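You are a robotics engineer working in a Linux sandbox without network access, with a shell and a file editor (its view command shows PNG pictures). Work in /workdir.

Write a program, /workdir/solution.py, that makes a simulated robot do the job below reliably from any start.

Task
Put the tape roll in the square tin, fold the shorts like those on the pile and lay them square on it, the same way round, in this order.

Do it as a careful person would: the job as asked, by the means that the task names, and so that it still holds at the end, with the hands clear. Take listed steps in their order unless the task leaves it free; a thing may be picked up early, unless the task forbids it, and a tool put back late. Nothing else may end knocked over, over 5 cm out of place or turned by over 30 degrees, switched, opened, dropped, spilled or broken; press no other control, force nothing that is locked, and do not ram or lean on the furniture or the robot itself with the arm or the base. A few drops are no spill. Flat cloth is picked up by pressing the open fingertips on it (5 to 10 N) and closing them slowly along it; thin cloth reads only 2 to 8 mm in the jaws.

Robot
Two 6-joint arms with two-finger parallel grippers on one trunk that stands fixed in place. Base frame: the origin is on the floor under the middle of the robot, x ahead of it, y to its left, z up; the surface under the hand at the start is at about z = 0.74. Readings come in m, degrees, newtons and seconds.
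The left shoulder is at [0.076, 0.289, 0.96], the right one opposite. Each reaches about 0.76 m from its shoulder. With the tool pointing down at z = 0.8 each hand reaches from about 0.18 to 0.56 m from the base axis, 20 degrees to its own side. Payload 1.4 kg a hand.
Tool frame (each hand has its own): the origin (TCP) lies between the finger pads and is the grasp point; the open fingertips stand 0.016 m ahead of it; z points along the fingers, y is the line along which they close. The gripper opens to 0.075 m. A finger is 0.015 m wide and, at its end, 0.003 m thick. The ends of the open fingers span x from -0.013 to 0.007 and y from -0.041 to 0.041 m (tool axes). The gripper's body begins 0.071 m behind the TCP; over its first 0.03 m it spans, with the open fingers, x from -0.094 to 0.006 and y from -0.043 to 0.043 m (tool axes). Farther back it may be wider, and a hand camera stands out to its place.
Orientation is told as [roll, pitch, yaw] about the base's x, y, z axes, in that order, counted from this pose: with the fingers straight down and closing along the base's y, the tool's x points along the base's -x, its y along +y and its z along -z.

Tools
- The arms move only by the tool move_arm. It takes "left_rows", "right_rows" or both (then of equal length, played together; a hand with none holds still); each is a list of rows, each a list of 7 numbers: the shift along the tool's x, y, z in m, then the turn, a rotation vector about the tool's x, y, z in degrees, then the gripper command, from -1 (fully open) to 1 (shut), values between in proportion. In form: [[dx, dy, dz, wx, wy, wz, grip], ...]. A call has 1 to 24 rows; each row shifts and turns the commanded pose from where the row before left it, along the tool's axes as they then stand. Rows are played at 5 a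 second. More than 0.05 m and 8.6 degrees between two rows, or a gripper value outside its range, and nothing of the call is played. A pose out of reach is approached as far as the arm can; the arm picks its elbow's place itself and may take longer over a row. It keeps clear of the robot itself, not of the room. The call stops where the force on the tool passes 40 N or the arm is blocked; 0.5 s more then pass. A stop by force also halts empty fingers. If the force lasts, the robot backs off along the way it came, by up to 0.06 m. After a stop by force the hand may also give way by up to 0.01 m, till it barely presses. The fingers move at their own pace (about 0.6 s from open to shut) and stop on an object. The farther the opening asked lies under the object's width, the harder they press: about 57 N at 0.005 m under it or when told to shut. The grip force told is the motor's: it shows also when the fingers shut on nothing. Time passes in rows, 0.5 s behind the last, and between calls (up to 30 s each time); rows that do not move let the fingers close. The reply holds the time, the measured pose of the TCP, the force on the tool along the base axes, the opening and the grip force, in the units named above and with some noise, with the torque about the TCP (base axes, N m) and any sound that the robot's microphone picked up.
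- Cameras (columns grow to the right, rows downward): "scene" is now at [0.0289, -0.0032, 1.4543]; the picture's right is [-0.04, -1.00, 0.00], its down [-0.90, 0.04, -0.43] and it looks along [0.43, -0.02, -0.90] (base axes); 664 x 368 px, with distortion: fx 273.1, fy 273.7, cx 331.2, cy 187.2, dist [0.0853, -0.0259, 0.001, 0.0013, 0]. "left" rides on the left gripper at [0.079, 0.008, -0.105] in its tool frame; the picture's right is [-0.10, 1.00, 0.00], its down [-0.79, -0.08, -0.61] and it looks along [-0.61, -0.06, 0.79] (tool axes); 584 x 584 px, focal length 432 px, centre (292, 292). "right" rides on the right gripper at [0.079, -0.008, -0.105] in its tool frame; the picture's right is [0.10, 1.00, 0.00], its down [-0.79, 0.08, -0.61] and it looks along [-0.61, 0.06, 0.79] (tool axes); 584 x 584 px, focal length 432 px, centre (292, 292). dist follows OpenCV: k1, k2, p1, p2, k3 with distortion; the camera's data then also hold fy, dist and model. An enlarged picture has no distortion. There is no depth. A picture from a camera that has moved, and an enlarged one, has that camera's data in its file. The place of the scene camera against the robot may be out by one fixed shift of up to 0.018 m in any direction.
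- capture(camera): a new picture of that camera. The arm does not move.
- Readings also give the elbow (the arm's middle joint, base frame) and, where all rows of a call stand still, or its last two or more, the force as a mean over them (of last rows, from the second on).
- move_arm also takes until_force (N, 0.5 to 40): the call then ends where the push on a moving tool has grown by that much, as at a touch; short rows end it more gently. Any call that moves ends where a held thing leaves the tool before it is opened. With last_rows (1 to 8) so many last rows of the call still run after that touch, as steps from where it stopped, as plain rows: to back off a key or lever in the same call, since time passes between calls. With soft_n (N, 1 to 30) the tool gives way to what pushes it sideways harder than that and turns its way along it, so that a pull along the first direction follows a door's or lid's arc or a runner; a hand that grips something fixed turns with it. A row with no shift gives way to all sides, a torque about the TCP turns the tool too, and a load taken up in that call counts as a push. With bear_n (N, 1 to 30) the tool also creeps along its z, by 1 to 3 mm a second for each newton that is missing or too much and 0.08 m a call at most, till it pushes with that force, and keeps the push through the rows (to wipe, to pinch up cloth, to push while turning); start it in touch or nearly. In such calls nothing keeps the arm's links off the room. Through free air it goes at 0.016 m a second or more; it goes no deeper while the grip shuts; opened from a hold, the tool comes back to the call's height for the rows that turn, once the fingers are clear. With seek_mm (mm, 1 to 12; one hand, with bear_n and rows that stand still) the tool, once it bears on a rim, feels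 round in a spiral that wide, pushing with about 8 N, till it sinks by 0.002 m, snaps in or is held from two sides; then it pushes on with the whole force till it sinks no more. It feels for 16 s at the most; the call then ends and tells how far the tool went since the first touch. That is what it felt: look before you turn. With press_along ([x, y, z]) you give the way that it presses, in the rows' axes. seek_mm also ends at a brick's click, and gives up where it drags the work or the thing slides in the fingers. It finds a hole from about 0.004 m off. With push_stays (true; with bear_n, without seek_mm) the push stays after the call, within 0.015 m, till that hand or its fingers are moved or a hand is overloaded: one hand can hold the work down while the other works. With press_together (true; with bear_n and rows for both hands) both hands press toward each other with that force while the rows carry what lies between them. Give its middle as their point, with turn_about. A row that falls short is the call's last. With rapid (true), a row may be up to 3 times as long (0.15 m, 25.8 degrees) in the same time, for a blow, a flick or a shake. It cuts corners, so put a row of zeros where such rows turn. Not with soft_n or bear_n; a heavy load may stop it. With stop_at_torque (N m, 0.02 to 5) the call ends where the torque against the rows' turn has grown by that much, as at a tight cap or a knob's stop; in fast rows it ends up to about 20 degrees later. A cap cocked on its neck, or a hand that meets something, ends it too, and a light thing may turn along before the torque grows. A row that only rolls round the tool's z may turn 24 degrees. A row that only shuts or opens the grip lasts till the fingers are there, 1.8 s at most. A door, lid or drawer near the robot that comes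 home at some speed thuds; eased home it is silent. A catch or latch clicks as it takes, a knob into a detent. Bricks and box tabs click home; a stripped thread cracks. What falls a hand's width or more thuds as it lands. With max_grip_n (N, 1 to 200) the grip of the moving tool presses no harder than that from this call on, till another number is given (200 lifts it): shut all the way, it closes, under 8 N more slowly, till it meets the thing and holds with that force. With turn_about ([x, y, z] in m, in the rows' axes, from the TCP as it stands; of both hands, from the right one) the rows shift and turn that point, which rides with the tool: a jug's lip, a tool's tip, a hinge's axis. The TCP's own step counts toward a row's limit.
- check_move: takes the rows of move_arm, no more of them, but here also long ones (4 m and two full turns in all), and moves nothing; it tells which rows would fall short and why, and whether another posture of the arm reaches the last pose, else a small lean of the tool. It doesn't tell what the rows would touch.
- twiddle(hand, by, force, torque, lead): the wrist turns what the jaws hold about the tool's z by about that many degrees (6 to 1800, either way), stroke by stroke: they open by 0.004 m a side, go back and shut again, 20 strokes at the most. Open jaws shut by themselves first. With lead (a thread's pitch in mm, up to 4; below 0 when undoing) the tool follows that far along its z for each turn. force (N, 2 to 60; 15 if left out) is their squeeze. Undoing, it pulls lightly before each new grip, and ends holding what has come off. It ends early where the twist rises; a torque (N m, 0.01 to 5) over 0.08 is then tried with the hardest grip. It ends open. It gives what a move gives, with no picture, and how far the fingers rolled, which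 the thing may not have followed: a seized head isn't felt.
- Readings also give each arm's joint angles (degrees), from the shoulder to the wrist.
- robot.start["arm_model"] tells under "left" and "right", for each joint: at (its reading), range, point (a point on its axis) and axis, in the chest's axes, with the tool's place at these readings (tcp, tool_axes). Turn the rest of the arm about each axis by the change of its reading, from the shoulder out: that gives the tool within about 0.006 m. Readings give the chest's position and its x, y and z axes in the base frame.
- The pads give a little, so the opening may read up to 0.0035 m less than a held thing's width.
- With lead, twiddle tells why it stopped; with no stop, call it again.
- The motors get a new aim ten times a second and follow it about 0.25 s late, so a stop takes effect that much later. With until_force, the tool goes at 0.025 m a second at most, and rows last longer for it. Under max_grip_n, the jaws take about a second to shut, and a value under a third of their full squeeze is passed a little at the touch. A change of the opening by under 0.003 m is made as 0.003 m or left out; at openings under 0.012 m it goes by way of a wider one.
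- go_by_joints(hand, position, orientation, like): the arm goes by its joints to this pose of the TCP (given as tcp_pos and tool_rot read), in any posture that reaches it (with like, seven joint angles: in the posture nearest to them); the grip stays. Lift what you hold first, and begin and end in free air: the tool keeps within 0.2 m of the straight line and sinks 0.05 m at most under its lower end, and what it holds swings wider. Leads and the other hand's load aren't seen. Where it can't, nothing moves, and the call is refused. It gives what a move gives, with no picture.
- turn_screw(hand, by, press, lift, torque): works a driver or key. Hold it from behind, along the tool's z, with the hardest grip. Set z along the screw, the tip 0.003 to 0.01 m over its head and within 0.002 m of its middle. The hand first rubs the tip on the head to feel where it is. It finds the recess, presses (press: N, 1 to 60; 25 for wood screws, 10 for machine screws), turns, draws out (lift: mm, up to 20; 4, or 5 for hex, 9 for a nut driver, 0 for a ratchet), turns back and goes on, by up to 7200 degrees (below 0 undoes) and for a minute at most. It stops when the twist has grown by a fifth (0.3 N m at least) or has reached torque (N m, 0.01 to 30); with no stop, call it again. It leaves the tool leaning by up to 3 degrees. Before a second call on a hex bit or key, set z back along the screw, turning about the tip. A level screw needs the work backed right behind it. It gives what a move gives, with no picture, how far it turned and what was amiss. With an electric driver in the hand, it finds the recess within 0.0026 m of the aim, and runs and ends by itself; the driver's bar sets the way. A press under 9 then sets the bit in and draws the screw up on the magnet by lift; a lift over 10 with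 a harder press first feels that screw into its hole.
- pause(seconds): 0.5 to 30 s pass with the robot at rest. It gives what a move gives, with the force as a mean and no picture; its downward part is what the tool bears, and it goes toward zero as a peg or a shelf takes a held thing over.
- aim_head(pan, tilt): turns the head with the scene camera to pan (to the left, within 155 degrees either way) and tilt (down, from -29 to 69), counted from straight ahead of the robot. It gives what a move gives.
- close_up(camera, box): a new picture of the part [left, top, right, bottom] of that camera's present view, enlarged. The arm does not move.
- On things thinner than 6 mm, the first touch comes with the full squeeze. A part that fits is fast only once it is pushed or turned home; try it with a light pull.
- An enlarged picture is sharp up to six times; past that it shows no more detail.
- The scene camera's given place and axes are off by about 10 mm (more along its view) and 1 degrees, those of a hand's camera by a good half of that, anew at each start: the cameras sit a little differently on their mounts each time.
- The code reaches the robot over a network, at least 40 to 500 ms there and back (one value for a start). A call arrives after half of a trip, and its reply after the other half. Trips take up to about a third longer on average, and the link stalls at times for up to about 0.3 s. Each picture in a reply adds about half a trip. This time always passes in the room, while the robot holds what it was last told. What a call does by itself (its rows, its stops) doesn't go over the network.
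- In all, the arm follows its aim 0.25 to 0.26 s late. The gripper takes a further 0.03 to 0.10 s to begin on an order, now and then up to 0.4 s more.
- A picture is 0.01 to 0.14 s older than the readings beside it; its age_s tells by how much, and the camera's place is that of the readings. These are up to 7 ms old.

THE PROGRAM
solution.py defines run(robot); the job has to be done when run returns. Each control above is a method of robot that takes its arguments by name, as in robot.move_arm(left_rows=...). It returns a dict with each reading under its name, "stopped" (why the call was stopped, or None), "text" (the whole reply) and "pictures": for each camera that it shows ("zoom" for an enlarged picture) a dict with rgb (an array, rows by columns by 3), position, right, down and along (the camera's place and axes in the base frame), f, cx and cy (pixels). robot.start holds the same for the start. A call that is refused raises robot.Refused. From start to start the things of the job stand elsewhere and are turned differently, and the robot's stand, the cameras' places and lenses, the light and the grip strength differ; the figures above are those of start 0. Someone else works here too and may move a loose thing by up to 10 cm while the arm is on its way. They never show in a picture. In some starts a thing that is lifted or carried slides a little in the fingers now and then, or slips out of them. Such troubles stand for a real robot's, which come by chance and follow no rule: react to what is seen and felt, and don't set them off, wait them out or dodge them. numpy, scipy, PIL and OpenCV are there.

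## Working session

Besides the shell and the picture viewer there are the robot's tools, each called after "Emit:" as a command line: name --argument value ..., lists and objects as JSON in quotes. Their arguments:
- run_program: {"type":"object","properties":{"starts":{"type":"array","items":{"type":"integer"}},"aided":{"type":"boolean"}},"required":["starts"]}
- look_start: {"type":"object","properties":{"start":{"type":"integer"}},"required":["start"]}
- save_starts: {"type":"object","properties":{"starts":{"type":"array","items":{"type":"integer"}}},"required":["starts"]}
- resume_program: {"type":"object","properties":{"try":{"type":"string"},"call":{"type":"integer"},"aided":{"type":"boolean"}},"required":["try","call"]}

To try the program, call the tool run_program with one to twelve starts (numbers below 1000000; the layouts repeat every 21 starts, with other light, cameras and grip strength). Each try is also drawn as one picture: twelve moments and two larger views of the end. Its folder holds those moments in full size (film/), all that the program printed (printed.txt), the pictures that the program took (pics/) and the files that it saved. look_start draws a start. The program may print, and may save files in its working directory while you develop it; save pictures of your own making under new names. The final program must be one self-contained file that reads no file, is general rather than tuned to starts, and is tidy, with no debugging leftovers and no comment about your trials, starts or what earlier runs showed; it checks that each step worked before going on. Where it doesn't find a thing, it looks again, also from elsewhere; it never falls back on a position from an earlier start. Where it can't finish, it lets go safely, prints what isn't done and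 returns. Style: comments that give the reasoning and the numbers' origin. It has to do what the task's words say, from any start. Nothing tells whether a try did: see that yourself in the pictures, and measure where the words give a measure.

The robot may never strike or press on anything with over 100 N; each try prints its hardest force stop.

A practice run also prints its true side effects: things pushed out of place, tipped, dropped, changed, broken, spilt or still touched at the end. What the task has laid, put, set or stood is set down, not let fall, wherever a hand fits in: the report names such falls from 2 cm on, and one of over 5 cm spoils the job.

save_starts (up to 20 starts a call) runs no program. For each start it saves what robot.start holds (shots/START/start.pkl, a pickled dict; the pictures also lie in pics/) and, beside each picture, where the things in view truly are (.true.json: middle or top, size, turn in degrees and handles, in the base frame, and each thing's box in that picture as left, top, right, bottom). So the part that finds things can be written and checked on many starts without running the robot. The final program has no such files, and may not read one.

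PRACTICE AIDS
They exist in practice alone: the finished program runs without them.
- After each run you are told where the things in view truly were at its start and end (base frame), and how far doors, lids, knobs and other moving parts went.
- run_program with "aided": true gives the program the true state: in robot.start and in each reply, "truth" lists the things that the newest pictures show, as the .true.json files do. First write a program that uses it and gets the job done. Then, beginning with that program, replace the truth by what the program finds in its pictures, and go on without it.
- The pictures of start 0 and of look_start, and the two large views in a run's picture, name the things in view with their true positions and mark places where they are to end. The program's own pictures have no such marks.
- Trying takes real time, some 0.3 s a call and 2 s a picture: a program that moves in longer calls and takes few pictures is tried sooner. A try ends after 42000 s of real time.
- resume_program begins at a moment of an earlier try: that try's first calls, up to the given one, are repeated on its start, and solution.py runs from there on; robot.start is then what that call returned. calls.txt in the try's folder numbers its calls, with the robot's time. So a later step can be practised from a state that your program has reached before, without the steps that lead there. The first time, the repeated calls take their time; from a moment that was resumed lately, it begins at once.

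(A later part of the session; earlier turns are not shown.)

```bash
cd /workdir && ls && wc -l src/* && cat src/d_job.py
```

```text
__pycache__
dev
log.txt
m0.png
m1.png
old
pics
runs
shots
solution.py
src
start0
z.png
z2.png
  175 src/a_geometry.py
  109 src/b_arms.py
  340 src/c_vision.py
  481 src/d_job.py
 1105 total


# ------------------------------------------------------------------- the job

VIEWS = [(0, 60), (0, 52), (-15, 62), (15, 62), (-30, 55)]  # the head's pan and tilt; the first shows the whole table
FLAT, HALVED, PILED = (0.003, 0.007), (0.004, 0.010), (0.007, 0.026)  # heights between which cloth edges lie
WAIST = 0.195  # the breadth of the folded waistband
PILE_TOP = TABLE + 0.032  # two pairs, each 0.016 thick
# From the waist edge to the fingertips; the cloth in the jaws makes up the pile's depth of 0.278.
# The slant swings the legs outward, by as much as they draw in while they hang.
SEAT = {"left": 0.233, "right": 0.236}
SETBACK = {"left": 0.018, "right": 0.007}  # from the pile's near edge to where the fingertips let go
# A hand's camera and the corners of its body, from its fingertips and in the tool's axes.
HAND_CORNERS = np.array([(0.082, 0, -0.121)] + [(x, y, -0.087) for x in (-0.091, 0.009) for y in (-0.043, 0.043)])

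ONE_PLY, TWO_PLIES = 0.0015, 0.0028  # the least that the jaws read on a ridge of this cloth, and on two

# The hands' way, (ahead, up) from where they land, a row for each. The hanging shorts are a pendulum
# of 0.8 s, or four rows: one stroke back and one forward swing them out ahead, and brought down just
# then, they land stretched out. The way ends high enough for the soft arms to sag and overshoot by 0.04.
SWING = [(-0.03, 0.32), (-0.125, 0.3), (-0.22, 0.32), (-0.09, 0.28), (0, 0.32), (0, 0.18), (0, 0.067)]
STROKE = -min(SWING)[0]
NEAREST = 0.33  # closer to the robot than this, the left wrist would meet the right arm


def overhang(point, R):
    """How far a hand would reach back over the robot's plate, which blinds its camera and stops its body."""
    return max(0, PLATE + 0.012 - point[0] - (HAND_CORNERS @ R[0]).min())


def clearance(point, tin):
    """How far a point lies outside the tin's rim; below 0 inside."""
    middle, heading = tin
    return np.max(abs(np.array(axes(heading)) @ (point - middle))) - 0.055


class Job:
    def __init__(self, robot):
        self.robot, self.arms = robot, Arms(robot)
        self.views, self.head = list(VIEWS), None
        self.mount = {h: np.zeros(3) for h in SIDE}
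        self.scene_error = 0.0, np.zeros(3)  # the scene camera's true rise, and its turn in its own axes
        self.misread = {}  # the shift and turn from each hand's reading to its true pose, at its last sighting
        self.rest = {}  # where each hand could put down what it holds
        self.shorts = None  # their frame as they lay flat; the right leg stays there through the first fold

    def retried(self, step, times=3):
        """Runs a step that begins with a fresh look; after a failure it looks from another angle."""
        for _ in range(times - 1):
            try:
                return step()
            except Failed:
                self.withdraw()
                self.views.append(self.views.pop(0))
        return step()

    def withdraw(self):
        """Puts down whatever the hands still hold, and clears the table."""
        holding = {h: pose for h, pose in self.rest.items() if self.arms.aim[h][2] == 0 and self.arms.width(h) > ONE_PLY}
        if holding:
            self.arms.go({h: (at(p, max(p[2], self.arms.aim[h][0][2])), R, 0) for h, (p, R) in holding.items()}, cloth=True)
            self.arms.go({h: (p, R, 0) for h, (p, R) in holding.items()}, step=0.015, cloth=True)
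        self.arms.grip(SIDE, 0.06, max_grip_n=200)
        for hand in SIDE:
            self.arms.shift([hand], max(0, TABLE + 0.1 - self.arms.aim[hand][0][2]) * Z, step=0.03)
        self.arms.park()

    # ---- looking

    def scene_picture(self):
        pic = self.robot.capture(camera="scene")["pictures"]["scene"]
        rise, turn = self.scene_error
        return moved(pic, rise * Z, turn @ camera_axes(pic), pic["position"])

    def search(self, what, finder, by_hand=False):
        """Clears the view and turns the head till finder makes something of its picture.

        The right hand can also look along the strip of table that the plate hides from the head.
        """
        self.arms.park()
        for _ in VIEWS:
            if self.head != self.views[0]:
                self.head = self.views[0]
                self.robot.aim_head(pan=self.head[0], tilt=self.head[1])
            found = finder(self.scene_picture())
            if found is not None:
                return found
            self.views.append(self.views.pop(0))
        for y, heading in ((-0.42, 80), (-0.12, -70)) if by_hand else ():
            self.approach({"right": (np.array([0.25, y, 0.92]), tool(heading), OPEN)}, -0.02 * Z)
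            found = finder(self.hand_picture("right"))
            if found is not None:
                return found
        raise Failed(f"can't see {what}")

    def garments(self, levels):
        """The shorts, with their edges at these heights, and the pile."""
        def finder(pic):
            low, high = cloths(pic, *levels), cloths(pic, *PILED)
            if len(low) < 2 or len(high) < 2:
                return None
            return max(low, key=lambda c: c.area), min(high, key=lambda c: c.area)

        return self.search("the shorts and the pile lying apart", finder)

    def hand_picture(self, hand):
        pic = self.robot.capture(camera=hand)["pictures"][hand]
        point, R = self.arms.pose(hand)
        pic = moved(pic, R @ self.mount[hand])
        return {**pic, "free": free_view(pic, point, R, self.arms.width(hand))}

    def approach(self, goals, way):
        """Comes to the waypoints along the same last stretch each time, so that friction and play repeat."""
        starts = {h: (p - way, R, opening) for h, (p, R, opening) in goals.items()}
        if not self.arms.travel(starts) and not all(self.arms.travel({h: starts[h]}) for h in starts):
            raise Failed("an arm is blocked")
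        self.arms.go(goals, step=0.02)

    def sight(self, poses, offsets, way, garments, opening=OPEN):
        """The commands that bring the hands truly to these poses, found by looking from this far off them."""
        views = {h: p + offsets[h] for h, (p, _) in poses.items()}
        shifts, turns = {h: np.zeros(3) for h in poses}, {h: np.eye(3) for h in poses}
        for attempt in range(6):
            for h in views:
                views[h][0] += overhang(views[h], poses[h][1])
            self.approach({h: (p + shifts[h], turns[h] @ poses[h][1], opening) for h, p in views.items()}, way)
            for h in list(views):
                pic, read = self.hand_picture(h), self.arms.pose(h)
                true = locate(pic, *read, garments)
                if true is None:
                    views[h] = views[h] - 0.03 * pic["along"]  # stand back for a wider view
                    continue
                point, R, _ = self.arms.aim[h]
                shifts[h], turns[h] = point - true[0], R @ true[1].T
                self.misread[h] = true[0] - read[0], Rotation.from_matrix(true[1] @ read[1].T).as_rotvec()
                if norm(views[h] - true[0]) < 0.014 + 0.003 * attempt:  # what is left after so small a step is a few mm
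                    del views[h]
            if not views:
                return {h: (p + shifts[h], turns[h] @ R) for h, (p, R) in poses.items()}
        raise Failed("the hand cameras don't show the cloth where the scene camera saw it")

    def resight(self, hand, pile):
        """The true place of a hand that holds the shorts over the pile, whose near edge shows behind them."""
        pic, (point, R), (shift, turn) = self.hand_picture(hand), self.arms.pose(hand), self.misread[hand]
        pic, point, R = moved(pic, shift, turn, point), point + shift, Rotation.from_rotvec(turn).as_matrix() @ R
        pic["free"] &= (on_table(pic) - point) @ pile.u < 0.05
        true = locate(pic, point, R, [pile.cloth], likely=(0.015, 0.012, 0.004, 0.02, 0.02, 0.03))
        return point if true is None else true[0]

    def check_cameras(self):
        """Measures how the scene camera sits, and the hands' cameras with the fingers over the plain cloth of the legs."""
        shorts, rise, turn = fit_pattern(self.garments(FLAT)[0])
        self.scene_error = self.scene_error[0] + rise, self.scene_error[1] + camera_axes(shorts.cloth.view.pic) @ turn
        hands = list(SIDE)
        for u in (-0.33, -0.38, -0.3):
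            points = {h: shorts.point(u, 0.2 * SIDE[h], TABLE + 0.04) for h in hands}
            self.approach({h: (p, leaned(h, [p], tool(bearing(h, p))), OPEN) for h, p in points.items()}, -0.04 * Z)
            for hand in points:
                error = mount_error(self.hand_picture(hand), *self.arms.pose(hand))
                if error is not None:
                    self.mount[hand] = error
                    hands.remove(hand)
            if not hands:
                return

    # ---- the tape

    def stow_tape(self):
        """Picks and places the roll till the scene camera shows it in the tin."""
        def finder(pic):
            tape, tin = find_tape(pic), find_tin(pic, 0.42, high=(0.9, 0.4))
            return None if tape is None or tin is None else (tape, tin, cloths(pic, *FLAT))

        for _ in range(8):
            tape, tin, garments = self.search("the tape roll and the tin", finder, by_hand=True)
            if clearance(tape, tin) < -0.02:  # its radius, less the camera's error
                return
            if self.pick_tape(tape, tin, garments):
                self.place_tape(tin)
            self.withdraw()
        raise Failed("the tape roll won't go into the tin")

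    def centre_over(self, finder, within):
        """Steers the right hand over what finder sees in its camera; False if it sees nothing."""
        for _ in range(6):
            point = self.arms.pose("right")[0]
            pic = self.hand_picture("right")
            place = finder(pic, low=point - 0.18, high=point + 0.18)
            error = -0.03 * pic["along"] if place is None else at(place - point, 0)  # stand back for a wider view
            if point[2] > TABLE + 0.09 and place is None or not self.arms.shift(["right"], error, step=0.02):
                break
            if norm(error) < within:
                return True
        return False

    def lower_to(self, z):
        """Lowers the right hand slowly and tells whether it got down, or stands on the roll or the rim."""
        self.arms.shift(["right"], (z - self.arms.pose("right")[0][2]) * Z, step=0.008)
        return self.arms.pose("right")[0][2] < z + 0.014

    def holds_tape(self):
        return self.arms.width("right") > 0.015

    def pick_tape(self, tape, tin, garments):
        # One lean that reaches both roll and tin keeps the roll level all the way.
        low = at(tape, TABLE)
        as_far = at(base("right") + norm((tin[0] - base("right"))[:2]) * axes(bearing("right", tape))[0], TABLE)

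        def room(R):
            """Fingers clear of tin and cloth and level with each other; the hand leans in only to clear the plate."""
            fingers = tape + np.outer([-0.04, 0.04], R[:, 1])
            gaps = [clearance(f, tin) - 0.015 for f in fingers] + [g.distance(fingers).min() for g in garments]
            return min(0.03, *gaps) - OPEN * abs(R[2, 1]) - 3 * max(overhang(tape, R), overhang(tin[0], R))

        grips = [(lean, leaned("right", [low, as_far], tool(bearing("right", tape) + roll, -lean)))
                 for lean in (0, 10, 20, 28) for roll in sorted(range(-75, 91, 15), key=abs)]
        R = max(grips, key=lambda grip: room(grip[1]) - 0.001 * grip[0])[1]
        self.approach({"right": (at(tape, TABLE + 0.055), R, OPEN)}, -0.04 * Z)
        if not (self.centre_over(find_tape, 0.006) and self.lower_to(TABLE + 0.002)):  # the fingers clear it by 0.012
            return False
        self.arms.grip(["right"], 0, max_grip_n=30)  # firm, yet gentle on the card core
        self.rest = {"right": self.arms.aim["right"][:2]}
        return self.holds_tape()

    def place_tape(self, tin):
        """Brings the roll to rest in the tin, unless it slips out or the tin isn't there."""
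        def tin_middle(pic, **region):
            found = find_tin(pic, 0.13, **region)  # the roll and the fingers hide half of the rim
            return found and found[0]

        start, R, _ = self.arms.aim["right"]
        over = at(tin[0], TABLE + 0.05)  # just clear of the rim, so that a slip is no great fall
        # The fingers have the most room to open along a diagonal of the tin.
        swing = bearing("right", over) - bearing("right", start)
        diagonal = swing + (tin[1] - heading_of(R[:, 1]) - swing) % 90 - 45
        turns = [a for a in (diagonal, swing, 0) if a == swing or reaches("right", at(over, TABLE), rot(Z, a) @ R)]
        Q = min((rot(Z, a) @ R for a in turns), key=lambda Q: overhang(over, Q))
        self.arms.go({"right": (at(start, over[2]), R, 0)}, step=0.015)
        if not self.holds_tape():
            return
        over[2] += over[2] - self.arms.pose("right")[0][2]  # the arm sags
        self.arms.go({"right": (at(start, over[2]), R, 0)})
        if not self.holds_tape() or not self.arms.go({"right": (over, Q, 0)}, step=0.025):
            return
        if self.centre_over(tin_middle, 0.012) and self.holds_tape() and self.lower_to(TABLE + 0.005):
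            self.rest = {}

    # ---- the shorts

    def hover(self, poses, way, opening):
        self.approach({h: (p + 0.04 * Z, R, opening) for h, (p, R) in poses.items()}, way)

    def pinch(self, poses, opening, forces, slide=0.0):
        """Presses the open fingertips on the cloth, shuts them slowly, and gives the poses that the hands came to.

        The hands shift by `slide` as the jaws shut.
        """
        self.arms.play({h: [(p + z * Z, R, opening) for z in (0.03, 0.02, 0.013)] for h, (p, R) in poses.items()}, cloth=True)
        stages = [(press, opening) for press in (0, 0.1, 0.25, 0.5, 0.75, 1, 1, 1)]
        stages += [(1, w) for w in (*np.linspace(opening, 0.013, 15)[1:], 0.006, 0)]
        self.arms.play({h: [(*pressing(h, p + (1 - w / opening) * slide, R, press * forces[h]), w) for press, w in stages]
                        for h, (p, R) in poses.items()}, cloth=True)
        self.rest.update({h: (p + slide + 0.03 * Z, R) for h, (p, R) in poses.items()})
        reached = {h: self.arms.pose(h) for h in poses}
        self.arms.play({h: [(*pose, 0)] for h, pose in reached.items()}, cloth=True)  # ends the press
        return reached

    def unpinch(self, points, opening):
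        """Undoes a pinch that began at these points: the opening fingers smooth the ridge out again, and lift off."""
        paths = {}
        for h, point in points.items():
            p, R = self.arms.pose(h)
            back = (point - p) @ R[:, 1] * at(R[:, 1], 0)
            paths[h] = [(*pressing(h, p + t * back, R, 5), t * opening) for t in np.linspace(0, 1, 8)]
            paths[h] += [(p + back + z * Z, R, opening) for z in (0, 0.012, 0.025, 0.035)]
        self.arms.play(paths, cloth=True)

    def fold_in_half(self):
        """Lays the left leg on the right one, by its outer edge 0.07 above the hem; the waist follows."""
        flat, pile = self.garments(FLAT)
        if flat.area < 3 * pile.area:  # spread out, they cover about three and a half times as much
            raise Failed("the shorts don't lie spread out")
        self.shorts = shorts = fit_pattern(flat)[0]
        garments = with_hems(flat, shorts), pile
        along, across = shorts.coordinates(garments[0].outline)
        u = along.min() + 0.07
        half = np.ptp(across[abs(along - u) < 0.004]) / 2 - 0.012
        start, end = shorts.point(u, half), shorts.point(u - 0.007, 0.008 - half)  # the free cloth trails a little
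        # The jaws straddle the edge, tilted so that the finger on the cloth touches first.
        grips = (rot(shorts.u, -3) @ tool(shorts.heading, lean) for lean in range(0, 45, 3))
        R = first((R for R in grips if reaches("left", start - 0.02 * Z, R)), "the left hem")
        Q = leaned("left", [end - 0.06 * shorts.v], R)
        way, offset = -0.04 * (shorts.v + Z), {"left": 0.04 * Z - 0.028 * shorts.u}
        end, Q = self.sight({"left": (end, Q)}, offset, way, garments)["left"]  # later the held cloth hides it
        start, R = self.sight({"left": (start, R)}, offset, way, garments)["left"]
        for attempt in range(4):
            hold = {"left": (start - 0.005 * attempt * shorts.v, R)}
            self.hover(hold, way, 0.05)
            bite = self.pinch(hold, 0.05, {"left": 10 + 2 * attempt})["left"]
            if self.arms.width("left") > ONE_PLY:
                break
            self.unpinch({"left": start}, 0.05)
        else:
            raise Failed("the fingers don't get hold of the left leg")

        deeper = (start - bite[0]) @ shorts.v * shorts.v
        start, end = start - deeper, end + deeper
        # A low stroke rolls the fold along instead of lifting the other leg.
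        stroke = [(start + t * (end - start) + 0.03 * np.sin(np.pi * t) * shorts.u +
                   (0.03 + 0.035 * min(1, 5 * t, 5 - 5 * t)) * Z, slerp(R, Q, t * t), 0) for t in np.linspace(0, 1, 19)]
        if not self.arms.play({"left": stroke + [(end + 0.01 * Z, Q, 0)]}, cloth=True) or self.arms.width("left") < 0.001:
            raise Failed("the left leg slipped out of the fingers")
        # The edge stands up in the jaws; the inner finger wipes it down on its way out.
        sweep = [(0, 0.01), (0.015, 0.01), (0.03, 0.01), (0.045, 0.01), (0.055, 0.013), (0.055, 0.05), (0.05, 0.09)]
        self.arms.play({"left": [(end - s * shorts.v + z * Z, Q, 0.03) for s, z in sweep]}, cloth=True)
        if shorts.coordinates(self.garments(HALVED)[0].outline)[1].max() > 0.04:
            raise Failed("the left half of the shorts didn't come over")

    def take_up(self):
        """Pinches both ends of the second fold's line. Gives the pile, and the hands' true poses at the end of the lay."""
        shorts = self.shorts
        halved, pile = self.garments(HALVED)
        garments = with_hems(halved, shorts), pile
        pile = pile_frame(pile)
        along, across = shorts.coordinates(garments[0].outline)
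        fold, seam = across[abs(along + 0.23) < 0.02].max(), across[abs(along + 0.26) < 0.004].min()
        # The upper leg slides on the lower one under a moving finger. The far finger stays put, to keep the waist flush.
        slide = OPEN / 2 * shorts.u
        holds, ends = {}, {}
        for h, v in (("left", fold - 0.04), ("right", seam + 0.028)):  # beside the crotch's slit, and near the side seam
            # The first fold stands up as the shorts hang, and so is aimed a little past the pile's.
            p, end = shorts.point(-SEAT[h] - OPEN / 2, v), pile.point(SETBACK[h], 0.014 + v - fold, PILE_TOP)
            # The hands close along the legs and lean in from the sides, to keep their bodies apart. They
            # lean more where the arm has to reach across to the pile, or it would twist the cloth there.
            least = int(np.clip(SIDE[h] * (pile.heading - bearing(h, end)) - 14, 26, 38))
            stances = sorted(product(range(0, 46, 5), range(least, 39)), key=lambda s: 1.5 * s[0] + s[1])
            # The near finger is tilted down: only under load does it take the lower leg along.
            grips = (rot(shorts.v, -2) @ tool(shorts.heading - SIDE[h] * (90 - yaw), lean) for yaw, lean in stances)
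            holds[h] = p, first((R for R in grips if reaches(h, p, R) and reaches(h, p + slide, R, 0.503)), "the middle of the shorts")
            ends[h] = end, rot(Z, pile.heading - shorts.heading) @ holds[h][1]

        # The empty hands sight the pile first: later the shorts hang in front of their cameras.
        self.sight({h: (p, pitched(h, p + 0.02 * pile.u, R, pile.v, 55)) for h, (p, R) in ends.items()},
                   {h: 0.012 * pile.u + 0.045 * SIDE[h] * pile.v + 0.05 * Z for h in SIDE}, -0.04 * (pile.u + Z), garments, 0)
        misread = dict(self.misread)
        self.arms.shift(SIDE, 0.06 * Z)
        way = 0.03 * shorts.v - 0.04 * Z
        holds = self.sight(holds, {h: 0.04 * SIDE[h] * shorts.v - 0.085 * shorts.u + 0.06 * Z for h in SIDE}, way, garments)

        self.misread = misread

        self.hover(holds, way, OPEN)
        thin = list(SIDE)
        for aside in ((0, 0), (-0.009, 0), (0.005, 0.008), (-0.004, -0.006)):  # a bite at the same spot fails the same way
            bites = {h: (holds[h][0] + aside @ np.array([shorts.u, shorts.v]), holds[h][1]) for h in thin}
            # To take the lower leg along needs a harder press than one ply, most of all at the open side.
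            for h, (_, Q) in self.pinch(bites, OPEN, {"left": 22, "right": 26}, slide).items():
                # The drag of a loaded near finger tips the hand by about 7 degrees; a next bite makes up for less.
                p, R = holds[h]
                holds[h] = p, rot(shorts.v, R @ turn_between(R, Q) @ shorts.v - 7) @ R
            low = dict(self.arms.aim)
            self.arms.shift(SIDE, 0.06 * Z, step=0.025, cloth=True)
            # On the left the crotch seam carries the lower leg along; on the right only the jaws do.
            thin = [h for h in SIDE if self.arms.width(h) < TWO_PLIES or
                    h == "right" and fringe(self.hand_picture(h), self.arms.pose(h)[0]) > 95]  # 0.03 at the fingertips
            if not thin:
                return pile, {h: (p + (low[h][0] - holds[h][0]) @ shorts.v * pile.v, R) for h, (p, R) in ends.items()}
            self.arms.go(low, step=0.02, cloth=True)
            self.unpinch({h: holds[h][0] for h in thin}, OPEN)
        raise Failed("the fingers don't get hold of both legs")

    def lay_on_pile(self):
        """Lifts the shorts by the fold line, lands them across the pile's far edge and draws them back smooth."""
        pile, ends = self.retried(self.take_up)
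        # From each hand's true place to its command, which also draws the fold line taut.
        offsets = {h: 0.008 * SIDE[h] * pile.v - self.misread[h][0] for h in SIDE}

        def poses(ahead, height, aside=0.0):
            """The fingers point forward, along the cloth, as far as the grippers' bodies clear the pile."""
            points = {h: p + ahead * pile.u + aside * pile.v + height * Z + offsets[h] for h, (p, _) in ends.items()}
            pitch = np.interp(height, [0.02, 0.12], [55, 70])
            return {h: (p, pitched(h, p, ends[h][1], pile.v, pitch), 0) for h, p in points.items()}

        def swing(far):
            """The swing that lands this far out, if the arms reach it.

            Landing a little to the right and drawing left pulls out the legs' corners.
            """
            scale = min(1, (pile.origin[0] + far - NEAREST) / STROKE)
            with suppress(Failed):
                return [poses(far + scale * ahead, up, -0.22 * far) for ahead, up in SWING]

        # A drag of 0.12 smooths the cloth, and one of over 0.155 would take the pile along. At full stretch
        # the left hand twists the cloth, so the last of the reach is used only for a short drag or a short stroke.
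        reach = first(filter(swing, np.arange(0.155, 0, -0.005)), "the pile")
        far = min(reach, max(np.clip(reach - 0.015, 0.05, 0.12), NEAREST + STROKE - pile.origin[0]))
        short, throw = min(0.05, far - 0.015), swing(far)
        for _ in range(4):
            self.swing_down(throw)
            for h in SIDE:  # the arms sag
                offsets[h][2] = (self.arms.aim[h][0] - self.arms.pose(h)[0] - self.misread[h][0])[2]
            self.arms.go(poses(far - 0.015, 0.038, -0.22 * far), step=0.015, cloth=True)
            self.arms.go(poses(max(far - 0.035, short), 0.036), step=0.015, cloth=True)
            self.arms.go(poses(short, 0.026), step=0.015, cloth=True)
            waist = self.waist_offset(pile)
            if waist is not None:
                break
        # Sliding cloth follows the hands sideways as a whole, so the waist's offset is shared with the fold.
        to_go = np.mean([(p - self.arms.pose(h)[0] - self.misread[h][0]) @ pile.v for h, (p, _) in ends.items()])
        trim = 0.0 if waist is None else np.clip(-0.6 * (waist + to_go), -0.012, 0.012)
        # The soft arms trail their commands; the last stretches make up for that, but keep the fold line taut.
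        for (ahead, height), onward in pairwise([(short, 0.026), (0.4 * short, 0.022), (0, 0.018)]):
            lag = {h: p + ahead * pile.u + trim * pile.v + height * Z - self.resight(h, pile) for h, (p, _) in ends.items()}
            apart = min(0, (lag["left"] - lag["right"]) @ pile.v / 2)
            for h in SIDE:
                offsets[h] += lag[h] - SIDE[h] * apart * pile.v
            self.arms.go(poses(*onward), step=0.01, cloth=True)
        self.arms.grip(SIDE, 0.025)
        self.arms.play({h: [(p + s * (Z - R[:, 2]), R, opening) for s in (0.01, 0.024, 0.04, 0.07)]
                        for h, (p, R, opening) in self.arms.aim.items()}, cloth=True)
        if waist is None:
            raise Failed("the shorts won't land stretched out")
        self.check_stack(pile)

    def swing_down(self, swing):
        """Lifts the shorts clear of the table, carries them to the start of the swing and lands them."""
        carry, down = {}, {}
        for h in SIDE:
            # A row that turned by 25 degrees would be cut in two and go at half the speed, so the hand
            # keeps one attitude where it can, and else keeps near to that at the top of the swing.
            points, attitudes, _ = map(list, zip(*(waypoints[h] for waypoints in swing)))
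            attitudes[:-2] = [attitudes[-2] if reaches(h, p, attitudes[-2]) else Q for p, Q in zip(points, attitudes[:-2])]
            for i, j in chain(pairwise(range(len(swing))[-3::-1]), pairwise((-3, -2, -1))):
                attitudes[j] = slerp(attitudes[i], attitudes[j], 21 / max(21, norm(turn_between(attitudes[i], attitudes[j]))))
            start, *down[h] = [(p, R, 0) for p, R in zip(points, attitudes)]
            (p, R, _), (q, Q, _) = self.arms.aim[h], start
            carry[h] = [(at(p + (q - p) * t ** 2.5, p[2] + (q[2] - p[2]) * min(1, 1.6 * t)), slerp(R, Q, min(1, 1.4 * t)), 0)
                        for t in np.sin(np.linspace(0, np.pi / 2, 19)[1:])]  # slowing down, so that they hang still
        if not self.arms.play(carry, cloth=True):
            raise Failed("an arm is blocked")
        if min(self.arms.width(h) for h in SIDE) < 0.001:
            raise Failed("the shorts slipped out of the fingers")
        self.robot.pause(seconds=0.5)
        self.rest = {h: waypoint[:2] for h, waypoint in swing[-1].items()}
        self.arms.play(down, cloth=True, rapid=True)

    def waist_offset(self, pile):
        """How far to the left of the pile's waistband that of the shorts lies, or None if they landed in a heap.

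        Stretched out and 0.05 short of their place, they show beyond the pile's waist edge.
        """
        pic = self.scene_picture()
        along, across = pile.coordinates(pile.cloth.outline)
        beyond = along[abs(across + WAIST / 2) < 0.04].max() + 0.003
        line = np.arange(-0.17, 0.17, CELL)
        pixels = project(pic, [pile.point(beyond, v - WAIST / 2, PILE_TOP) for v in line])
        cloth = line[map_coordinates(blue(pic["rgb"]), pixels.T[::-1], order=0) > 0]
        return cloth.mean() if len(cloth) * CELL > 0.8 * WAIST else None

    def check_stack(self, pile):
        """All the cloth in view has to lie in one stack, within 0.025 of the pile's edges."""
        stacks = self.search("the pile", lambda pic: cloths(pic, PILED[0], 0.055) or None)
        over = max(np.percentile(pile.cloth.distance(s.outline), 95) for s in stacks)
        if over > 0.025:
            raise Failed(f"the shorts stand out past the pile by {100 * over:.0f} cm")


def run(robot):
    job = Job(robot)
    steps = {"put the tape roll in the tin": job.stow_tape,
             "fold one leg of the shorts over the other": lambda: job.retried(job.fold_in_half, 4),
             "fold the shorts across and lay them square on the pile": job.lay_on_pile}
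    try:
        job.retried(job.check_cameras)
        for name in list(steps):
            steps[name]()
            del steps[name]
    except (Failed, robot.Refused) as reason:
        with suppress(robot.Refused):
            job.withdraw()
        print(f"Not done: {'; '.join(steps)}. Reason: {reason}")
```

```bash
cd /workdir && cat src/a_geometry.py src/b_arms.py
```

```text
"""Put the tape roll in the tin, fold the shorts and lay them on the pile.

The shorts on the pile are folded twice: one leg over the other, then the legs
under the seat, so that the waistband shows on top at the far side. The left
hand makes the first fold in one stroke. For the second, both hands pinch up
the fold line and lift it, so that seat and legs hang side by side, and spread
them on the pile from its far edge toward the robot.

The scene camera gives the layout. It and the arms' readings are each out by
centimetres, so before every contact the hand's own camera tells where the
fingertips really are against the thing to be touched.

Lengths are in m, angles in degrees, places in the base frame. A pose is
(point, R): the middle of the fingertips' lower edge and the tool's axes.
"""
import re
from contextlib import suppress
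from itertools import chain, pairwise, product

import cv2
import numpy as np
from scipy.ndimage import map_coordinates
from scipy.optimize import least_squares
from scipy.spatial import cKDTree
from scipy.spatial.transform import Rotation

TABLE = 0.74
OPEN = 0.075
Z = np.array([0.0, 0.0, 1.0])
DOWN = np.diag([-1.0, 1.0, -1.0])  # the tool's axes at roll, pitch and yaw 0
SIDE = {"left": 1.0, "right": -1.0}


class Failed(Exception):
    """A step could not be done; the text says why."""


def first(choices, what):
    """The first of the ways to reach something."""
    for choice in choices:
        return choice
    raise Failed(f"{what} is out of reach")


# ------------------------------------------------------------------ geometry

def norm(v):
    return np.linalg.norm(v, axis=-1)


def at(point, z):
    return np.array([point[0], point[1], z], float)


def axes(heading):
    """The level unit vectors along a heading and to the left of it."""
    c, s = np.cos(np.radians(heading)), np.sin(np.radians(heading))
    return np.array([c, s, 0.0]), np.array([-s, c, 0.0])


def heading_of(v):
    return np.degrees(np.arctan2(v[1], v[0]))


def rot(axis, degrees):
    return Rotation.from_rotvec(np.asarray(axis) / norm(axis) * degrees, degrees=True).as_matrix()


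def turn_between(A, B):
    """The rotation vector from axes A to axes B, in A's axes."""
    return Rotation.from_matrix(A.T @ B).as_rotvec(degrees=True)


def slerp(A, B, t):
    return A @ Rotation.from_rotvec(t * turn_between(A, B), degrees=True).as_matrix()


def tool(heading, lean=0.0, roll=0.0):
    """Fingers down, their tips leaning toward a heading, rolled about themselves."""
    return rot(Z, heading) @ rot([0, 1, 0], -lean) @ rot(Z, roll) @ DOWN


def tip(R):
    """From the TCP to the lowest part of the fingers' ends (x -0.013 to 0.007, z 0.016)."""
    return R @ [np.clip(-0.003 - 0.1 * R[2, 0], -0.013, 0.007), 0, 0.016]


# ---------------------------------------------------------------- kinematics

# Link lengths and joint ranges, read off robot.start["arm_model"].
SHOULDER, UPPER_ARM, FOREARM, WRIST, HAND, HAND_OFFSET = 0.02, 0.264, 0.2522, 0.074, 0.1663, 0.044
ELBOW_STRAIGHT = 13.76
LOWEST = np.array([-150, -85, 0, -84, -84, -115])
HIGHEST = np.array([150, 116, 172, 84, 84, 115])
# Shoulder to wrist is 0.516 with a straight elbow. Plans keep some of that in hand.
EASY, FULL = 0.495, 0.511
STIFFNESS = np.array([80, 80, 80, 20, 20, 20])  # N m/rad: the joints' give under a press


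def base(hand):
    return np.array([0.06, 0.3 * SIDE[hand], 0.96])


def bearing(hand, point):
    return heading_of(point - base(hand))


def joints(hand, point, R):
    """The joint angles for a pose, and the stretch from shoulder to wrist that it takes."""
    wrist = point - tip(R) - HAND * R[:, 2] - HAND_OFFSET * R[:, 0] - base(hand)
    out, across = axes(heading_of(wrist))
    sideways = R[:, 2] @ across
    link = R[:, 2] - sideways * across
    link /= norm(link)
    r, h = (wrist - WRIST * link) @ out - SHOULDER, (wrist - WRIST * link)[2]
    stretch, a, b = np.hypot(r, h), UPPER_ARM, FOREARM
    rise = np.arctan2(h, r) + np.arccos(np.clip((a * a + stretch ** 2 - b * b) / (2 * a * stretch), -1, 1))
    bend = np.arccos(np.clip((stretch ** 2 - a * a - b * b) / (2 * a * b), -1, 1))
    q2, q3 = 90 - np.degrees(rise), ELBOW_STRAIGHT + np.degrees(bend)
    q4 = np.degrees(np.arctan2(-link[2], link @ out)) + 90 - q2 - q3
    x = np.cross(across, link)
    q6 = np.degrees(np.arctan2(np.cross(x, R[:, 0]) @ R[:, 2], x @ R[:, 0]))
    return np.array([heading_of(wrist), q2, q3, q4, np.degrees(np.arcsin(sideways)), q6]), stretch


def pose_at(hand, q):
    out, across = axes(q[0])
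    upper, fore, link = (rot(across, -rise) @ out for rise in
                         (90 - q[1], 90 + ELBOW_STRAIGHT - q[1] - q[2], 90 - q[1] - q[2] - q[3]))
    z = np.cos(np.radians(q[4])) * link + np.sin(np.radians(q[4])) * across
    x = rot(z, q[5]) @ np.cross(across, link)
    R = np.column_stack([x, np.cross(z, x), z])
    wrist = base(hand) + SHOULDER * out + UPPER_ARM * upper + FOREARM * fore + WRIST * link
    return wrist + HAND * z + HAND_OFFSET * x + tip(R), R


def reaches(hand, point, R, limit=EASY):
    q, stretch = joints(hand, point, R)
    return stretch <= limit and np.all(q > LOWEST) and np.all(q < HIGHEST)


def leaned(hand, points, R):
    """R with the fingertips leaning outward just enough to reach all the points."""
    across = axes(bearing(hand, points[0]))[1]
    leans = (rot(across, -lean) @ R for lean in range(0, 80, 2))
    return first((Q for Q in leans if all(reaches(hand, p, Q) for p in points)), f"the place {np.round(points[0], 2)}")


def stretched(hand, point, R, limit=EASY):
    """R turned as little as needed toward the arm's own line, or None if nothing reaches."""
    if reaches(hand, point, R, limit):
        return R
    away = point - base(hand)
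    straight = tool(bearing(hand, point) - 10 * SIDE[hand],
                    90 + np.degrees(np.arctan2(away[2], norm(away[:2]))), -90 * SIDE[hand])
    turned = (slerp(R, straight, t) for t in np.linspace(0.025, 1, 40))
    return next((Q for Q in turned if reaches(hand, point, Q, limit)), None)


def pitched(hand, point, R, axis, most):
    """R with the fingertips swung forward: less so close to the robot, and more in line with the arm far out."""
    near = (rot(axis, -pitch) @ R for pitch in np.arange(most, 20, -2))
    far = (stretched(hand, point, rot(axis, -most) @ R, limit) for limit in (0.492, 0.497, 0.502, 0.506))
    return first(chain((Q for Q in near if reaches(hand, point, Q, 0.492)), (Q for Q in far if Q is not None)), "the pile")


def pressing(hand, point, R, force):
    """The command that makes the soft arm rest at a pose and press straight down there.

    Aiming straight below the table would also skid and tilt the fingers, since
    the wrist gives four times as easily as the shoulder.
    """
    q = joints(hand, point, R)[0]
    lever = np.array([pose_at(hand, q + d)[0][2] - pose_at(hand, q - d)[0][2] for d in np.eye(6) / 2])
    return pose_at(hand, q - np.degrees(force * np.degrees(lever) / STIFFNESS))


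# -------------------------------------------------------------------- motion

class Arms:
    """Plays paths given in the base frame. A waypoint is (point, R, opening)."""

    def __init__(self, robot):
        self.robot = robot
        self.reply = robot.pause(seconds=0.5)
        self.aim = {h: (*self.pose(h), OPEN if self.width(h) > 0.06 else 0.0) for h in SIDE}

    def pose(self, hand):
        R = Rotation.from_euler("xyz", self.reply[hand + "_tool_rot"], degrees=True).as_matrix() @ DOWN
        return self.reply[hand + "_tcp_pos"] + tip(R), R

    def width(self, hand):
        return self.reply[hand + "_width"]

    def rows(self, paths, speed):
        """Cuts the paths into steps that move_arm takes: [(index, {hand: (row, waypoint)})]."""
        steps, last = [], dict(self.aim)
        for index, goals in enumerate(zip(*paths.values())):
            legs = {h: (last[h], goal) for h, goal in zip(paths, goals)}
            count = 1 + int(max(max(norm(q - tip(Q) - p + tip(R)) / 0.0495, norm(turn_between(R, Q)) / 8.5)
                                for (p, R, _), (q, Q, _) in legs.values()) / speed)
            for t in np.arange(1, count + 1) / count:
                step = {}
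                for h, ((p, R, _), (q, Q, opening)) in legs.items():
                    way, before, S = q - tip(Q) - p + tip(R), last[h][1], slerp(R, Q, t)
                    last[h] = (p - tip(R) + t * way + tip(S), S, opening)
                    row = [*before.T @ way / count, *turn_between(before, S), np.clip(1 - 2 * opening / OPEN, -1, 1)]
                    step[h] = ([round(float(x), 6) for x in row], last[h])
                steps.append((index, step))
        return steps

    def play(self, paths, cloth=False, **options):
        """Plays the hands' paths together and tells whether they ran to their end.

        Cloth that settles in the jaws is reported as having left them, so with
        cloth such a stop is played through; the caller checks the opening.
        """
        def eased(hand, point, R, opening):
            for short in np.arange(0, 0.08, 0.005):
                nearer = point - short * axes(bearing(hand, point))[0]
                Q = stretched(hand, nearer, R, FULL)
                if Q is not None:
                    return nearer, Q, opening
            return point, R, opening

        paths = {h: [eased(h, *w) for w in path] for h, path in paths.items()}
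        for _ in range(12):
            steps = self.rows(paths, 3 if options.get("rapid") else 1)
            batch = steps[:24]
            self.reply = self.robot.move_arm(**{h + "_rows": [s[h][0] for _, s in batch] for h in paths}, **options)
            stop = self.reply["stopped"] or next((k for k in self.reply if "out of reach" in k), None)
            if stop:
                row = re.search(r"row (\d+)", stop)
                index, step = batch[min(int(row.group(1)), len(batch)) - 1 if row else 0]
                self.aim.update({h: step[h][1] for h in paths})
                # After a stop the rows count from where the arms are, also those of an arm that stood still.
                self.aim.update({h: (*self.pose(h), self.aim[h][2]) for h in (SIDE if self.reply["stopped"] else paths)})
                if not (cloth and "left the tool" in stop):
                    return False
            else:
                self.aim.update({h: batch[-1][1][h][1] for h in paths})
                if len(steps) == len(batch):
                    return True
                index = steps[24][0]
            paths = {h: path[index:] for h, path in paths.items()}
        return False

    def go(self, goals, step=0.04, **options):
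        """Straight lines to a waypoint for each hand, in rows of the given length."""
        count = 1 + int(max(norm(goal[0] - self.aim[h][0]) for h, goal in goals.items()) / step)
        return self.play({h: [(self.aim[h][0] + t * (p - self.aim[h][0]), slerp(self.aim[h][1], R, t), opening)
                              for t in np.arange(1, count + 1) / count]
                          for h, (p, R, opening) in goals.items()}, **options)

    def shift(self, hands, by, **options):
        return self.go({h: (self.aim[h][0] + by, *self.aim[h][1:]) for h in hands}, **options)

    def grip(self, hands, *openings, **options):
        return self.play({h: [(*self.aim[h][:2], w) for w in openings] for h in hands}, **options)

    def travel(self, goals):
        """A quick way through free air. Even steps of the joints keep within their ranges."""
        ends = {h: (joints(h, *self.aim[h][:2])[0], joints(h, *goal[:2])[0]) for h, goal in goals.items()}
        count = 1 + int(max(np.max(abs(b - a) / [9, 11, 15, 18, 18, 22]) for a, b in ends.values()))
        paths = {h: [] for h in goals}
        for h, (a, b) in ends.items():
            start, end = self.aim[h][0], goals[h][0]
            for t in np.arange(1, count) / count:
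                q = a + t * (b - a)
                arch = min(0.06, 0.3 * norm((end - start)[:2])) * np.sin(np.pi * t)
                while pose_at(h, q)[0][2] < min(start[2] + t * (end[2] - start[2]) + arch, 0.92) and q[1] > LOWEST[1]:
                    q[1] -= 1
                paths[h].append((*pose_at(h, q), goals[h][2]))
            paths[h].append(goals[h])
        return self.play(paths, rapid=True)

    def park(self, hands=SIDE):
        """Swings the open hands up and outward, out of the scene camera's view of the table."""
        goals = {h: (at(base(h) + 0.3 * axes(75 * SIDE[h])[0], 0.99), tool(75 * SIDE[h], 10), OPEN) for h in hands}
        goals = {h: goal for h, goal in goals.items() if norm(goal[0] - self.aim[h][0]) > 0.02}
        if goals and not self.travel(goals):
            for h in goals:
                self.shift([h], 0.05 * Z)
                self.travel({h: goals[h]})
```

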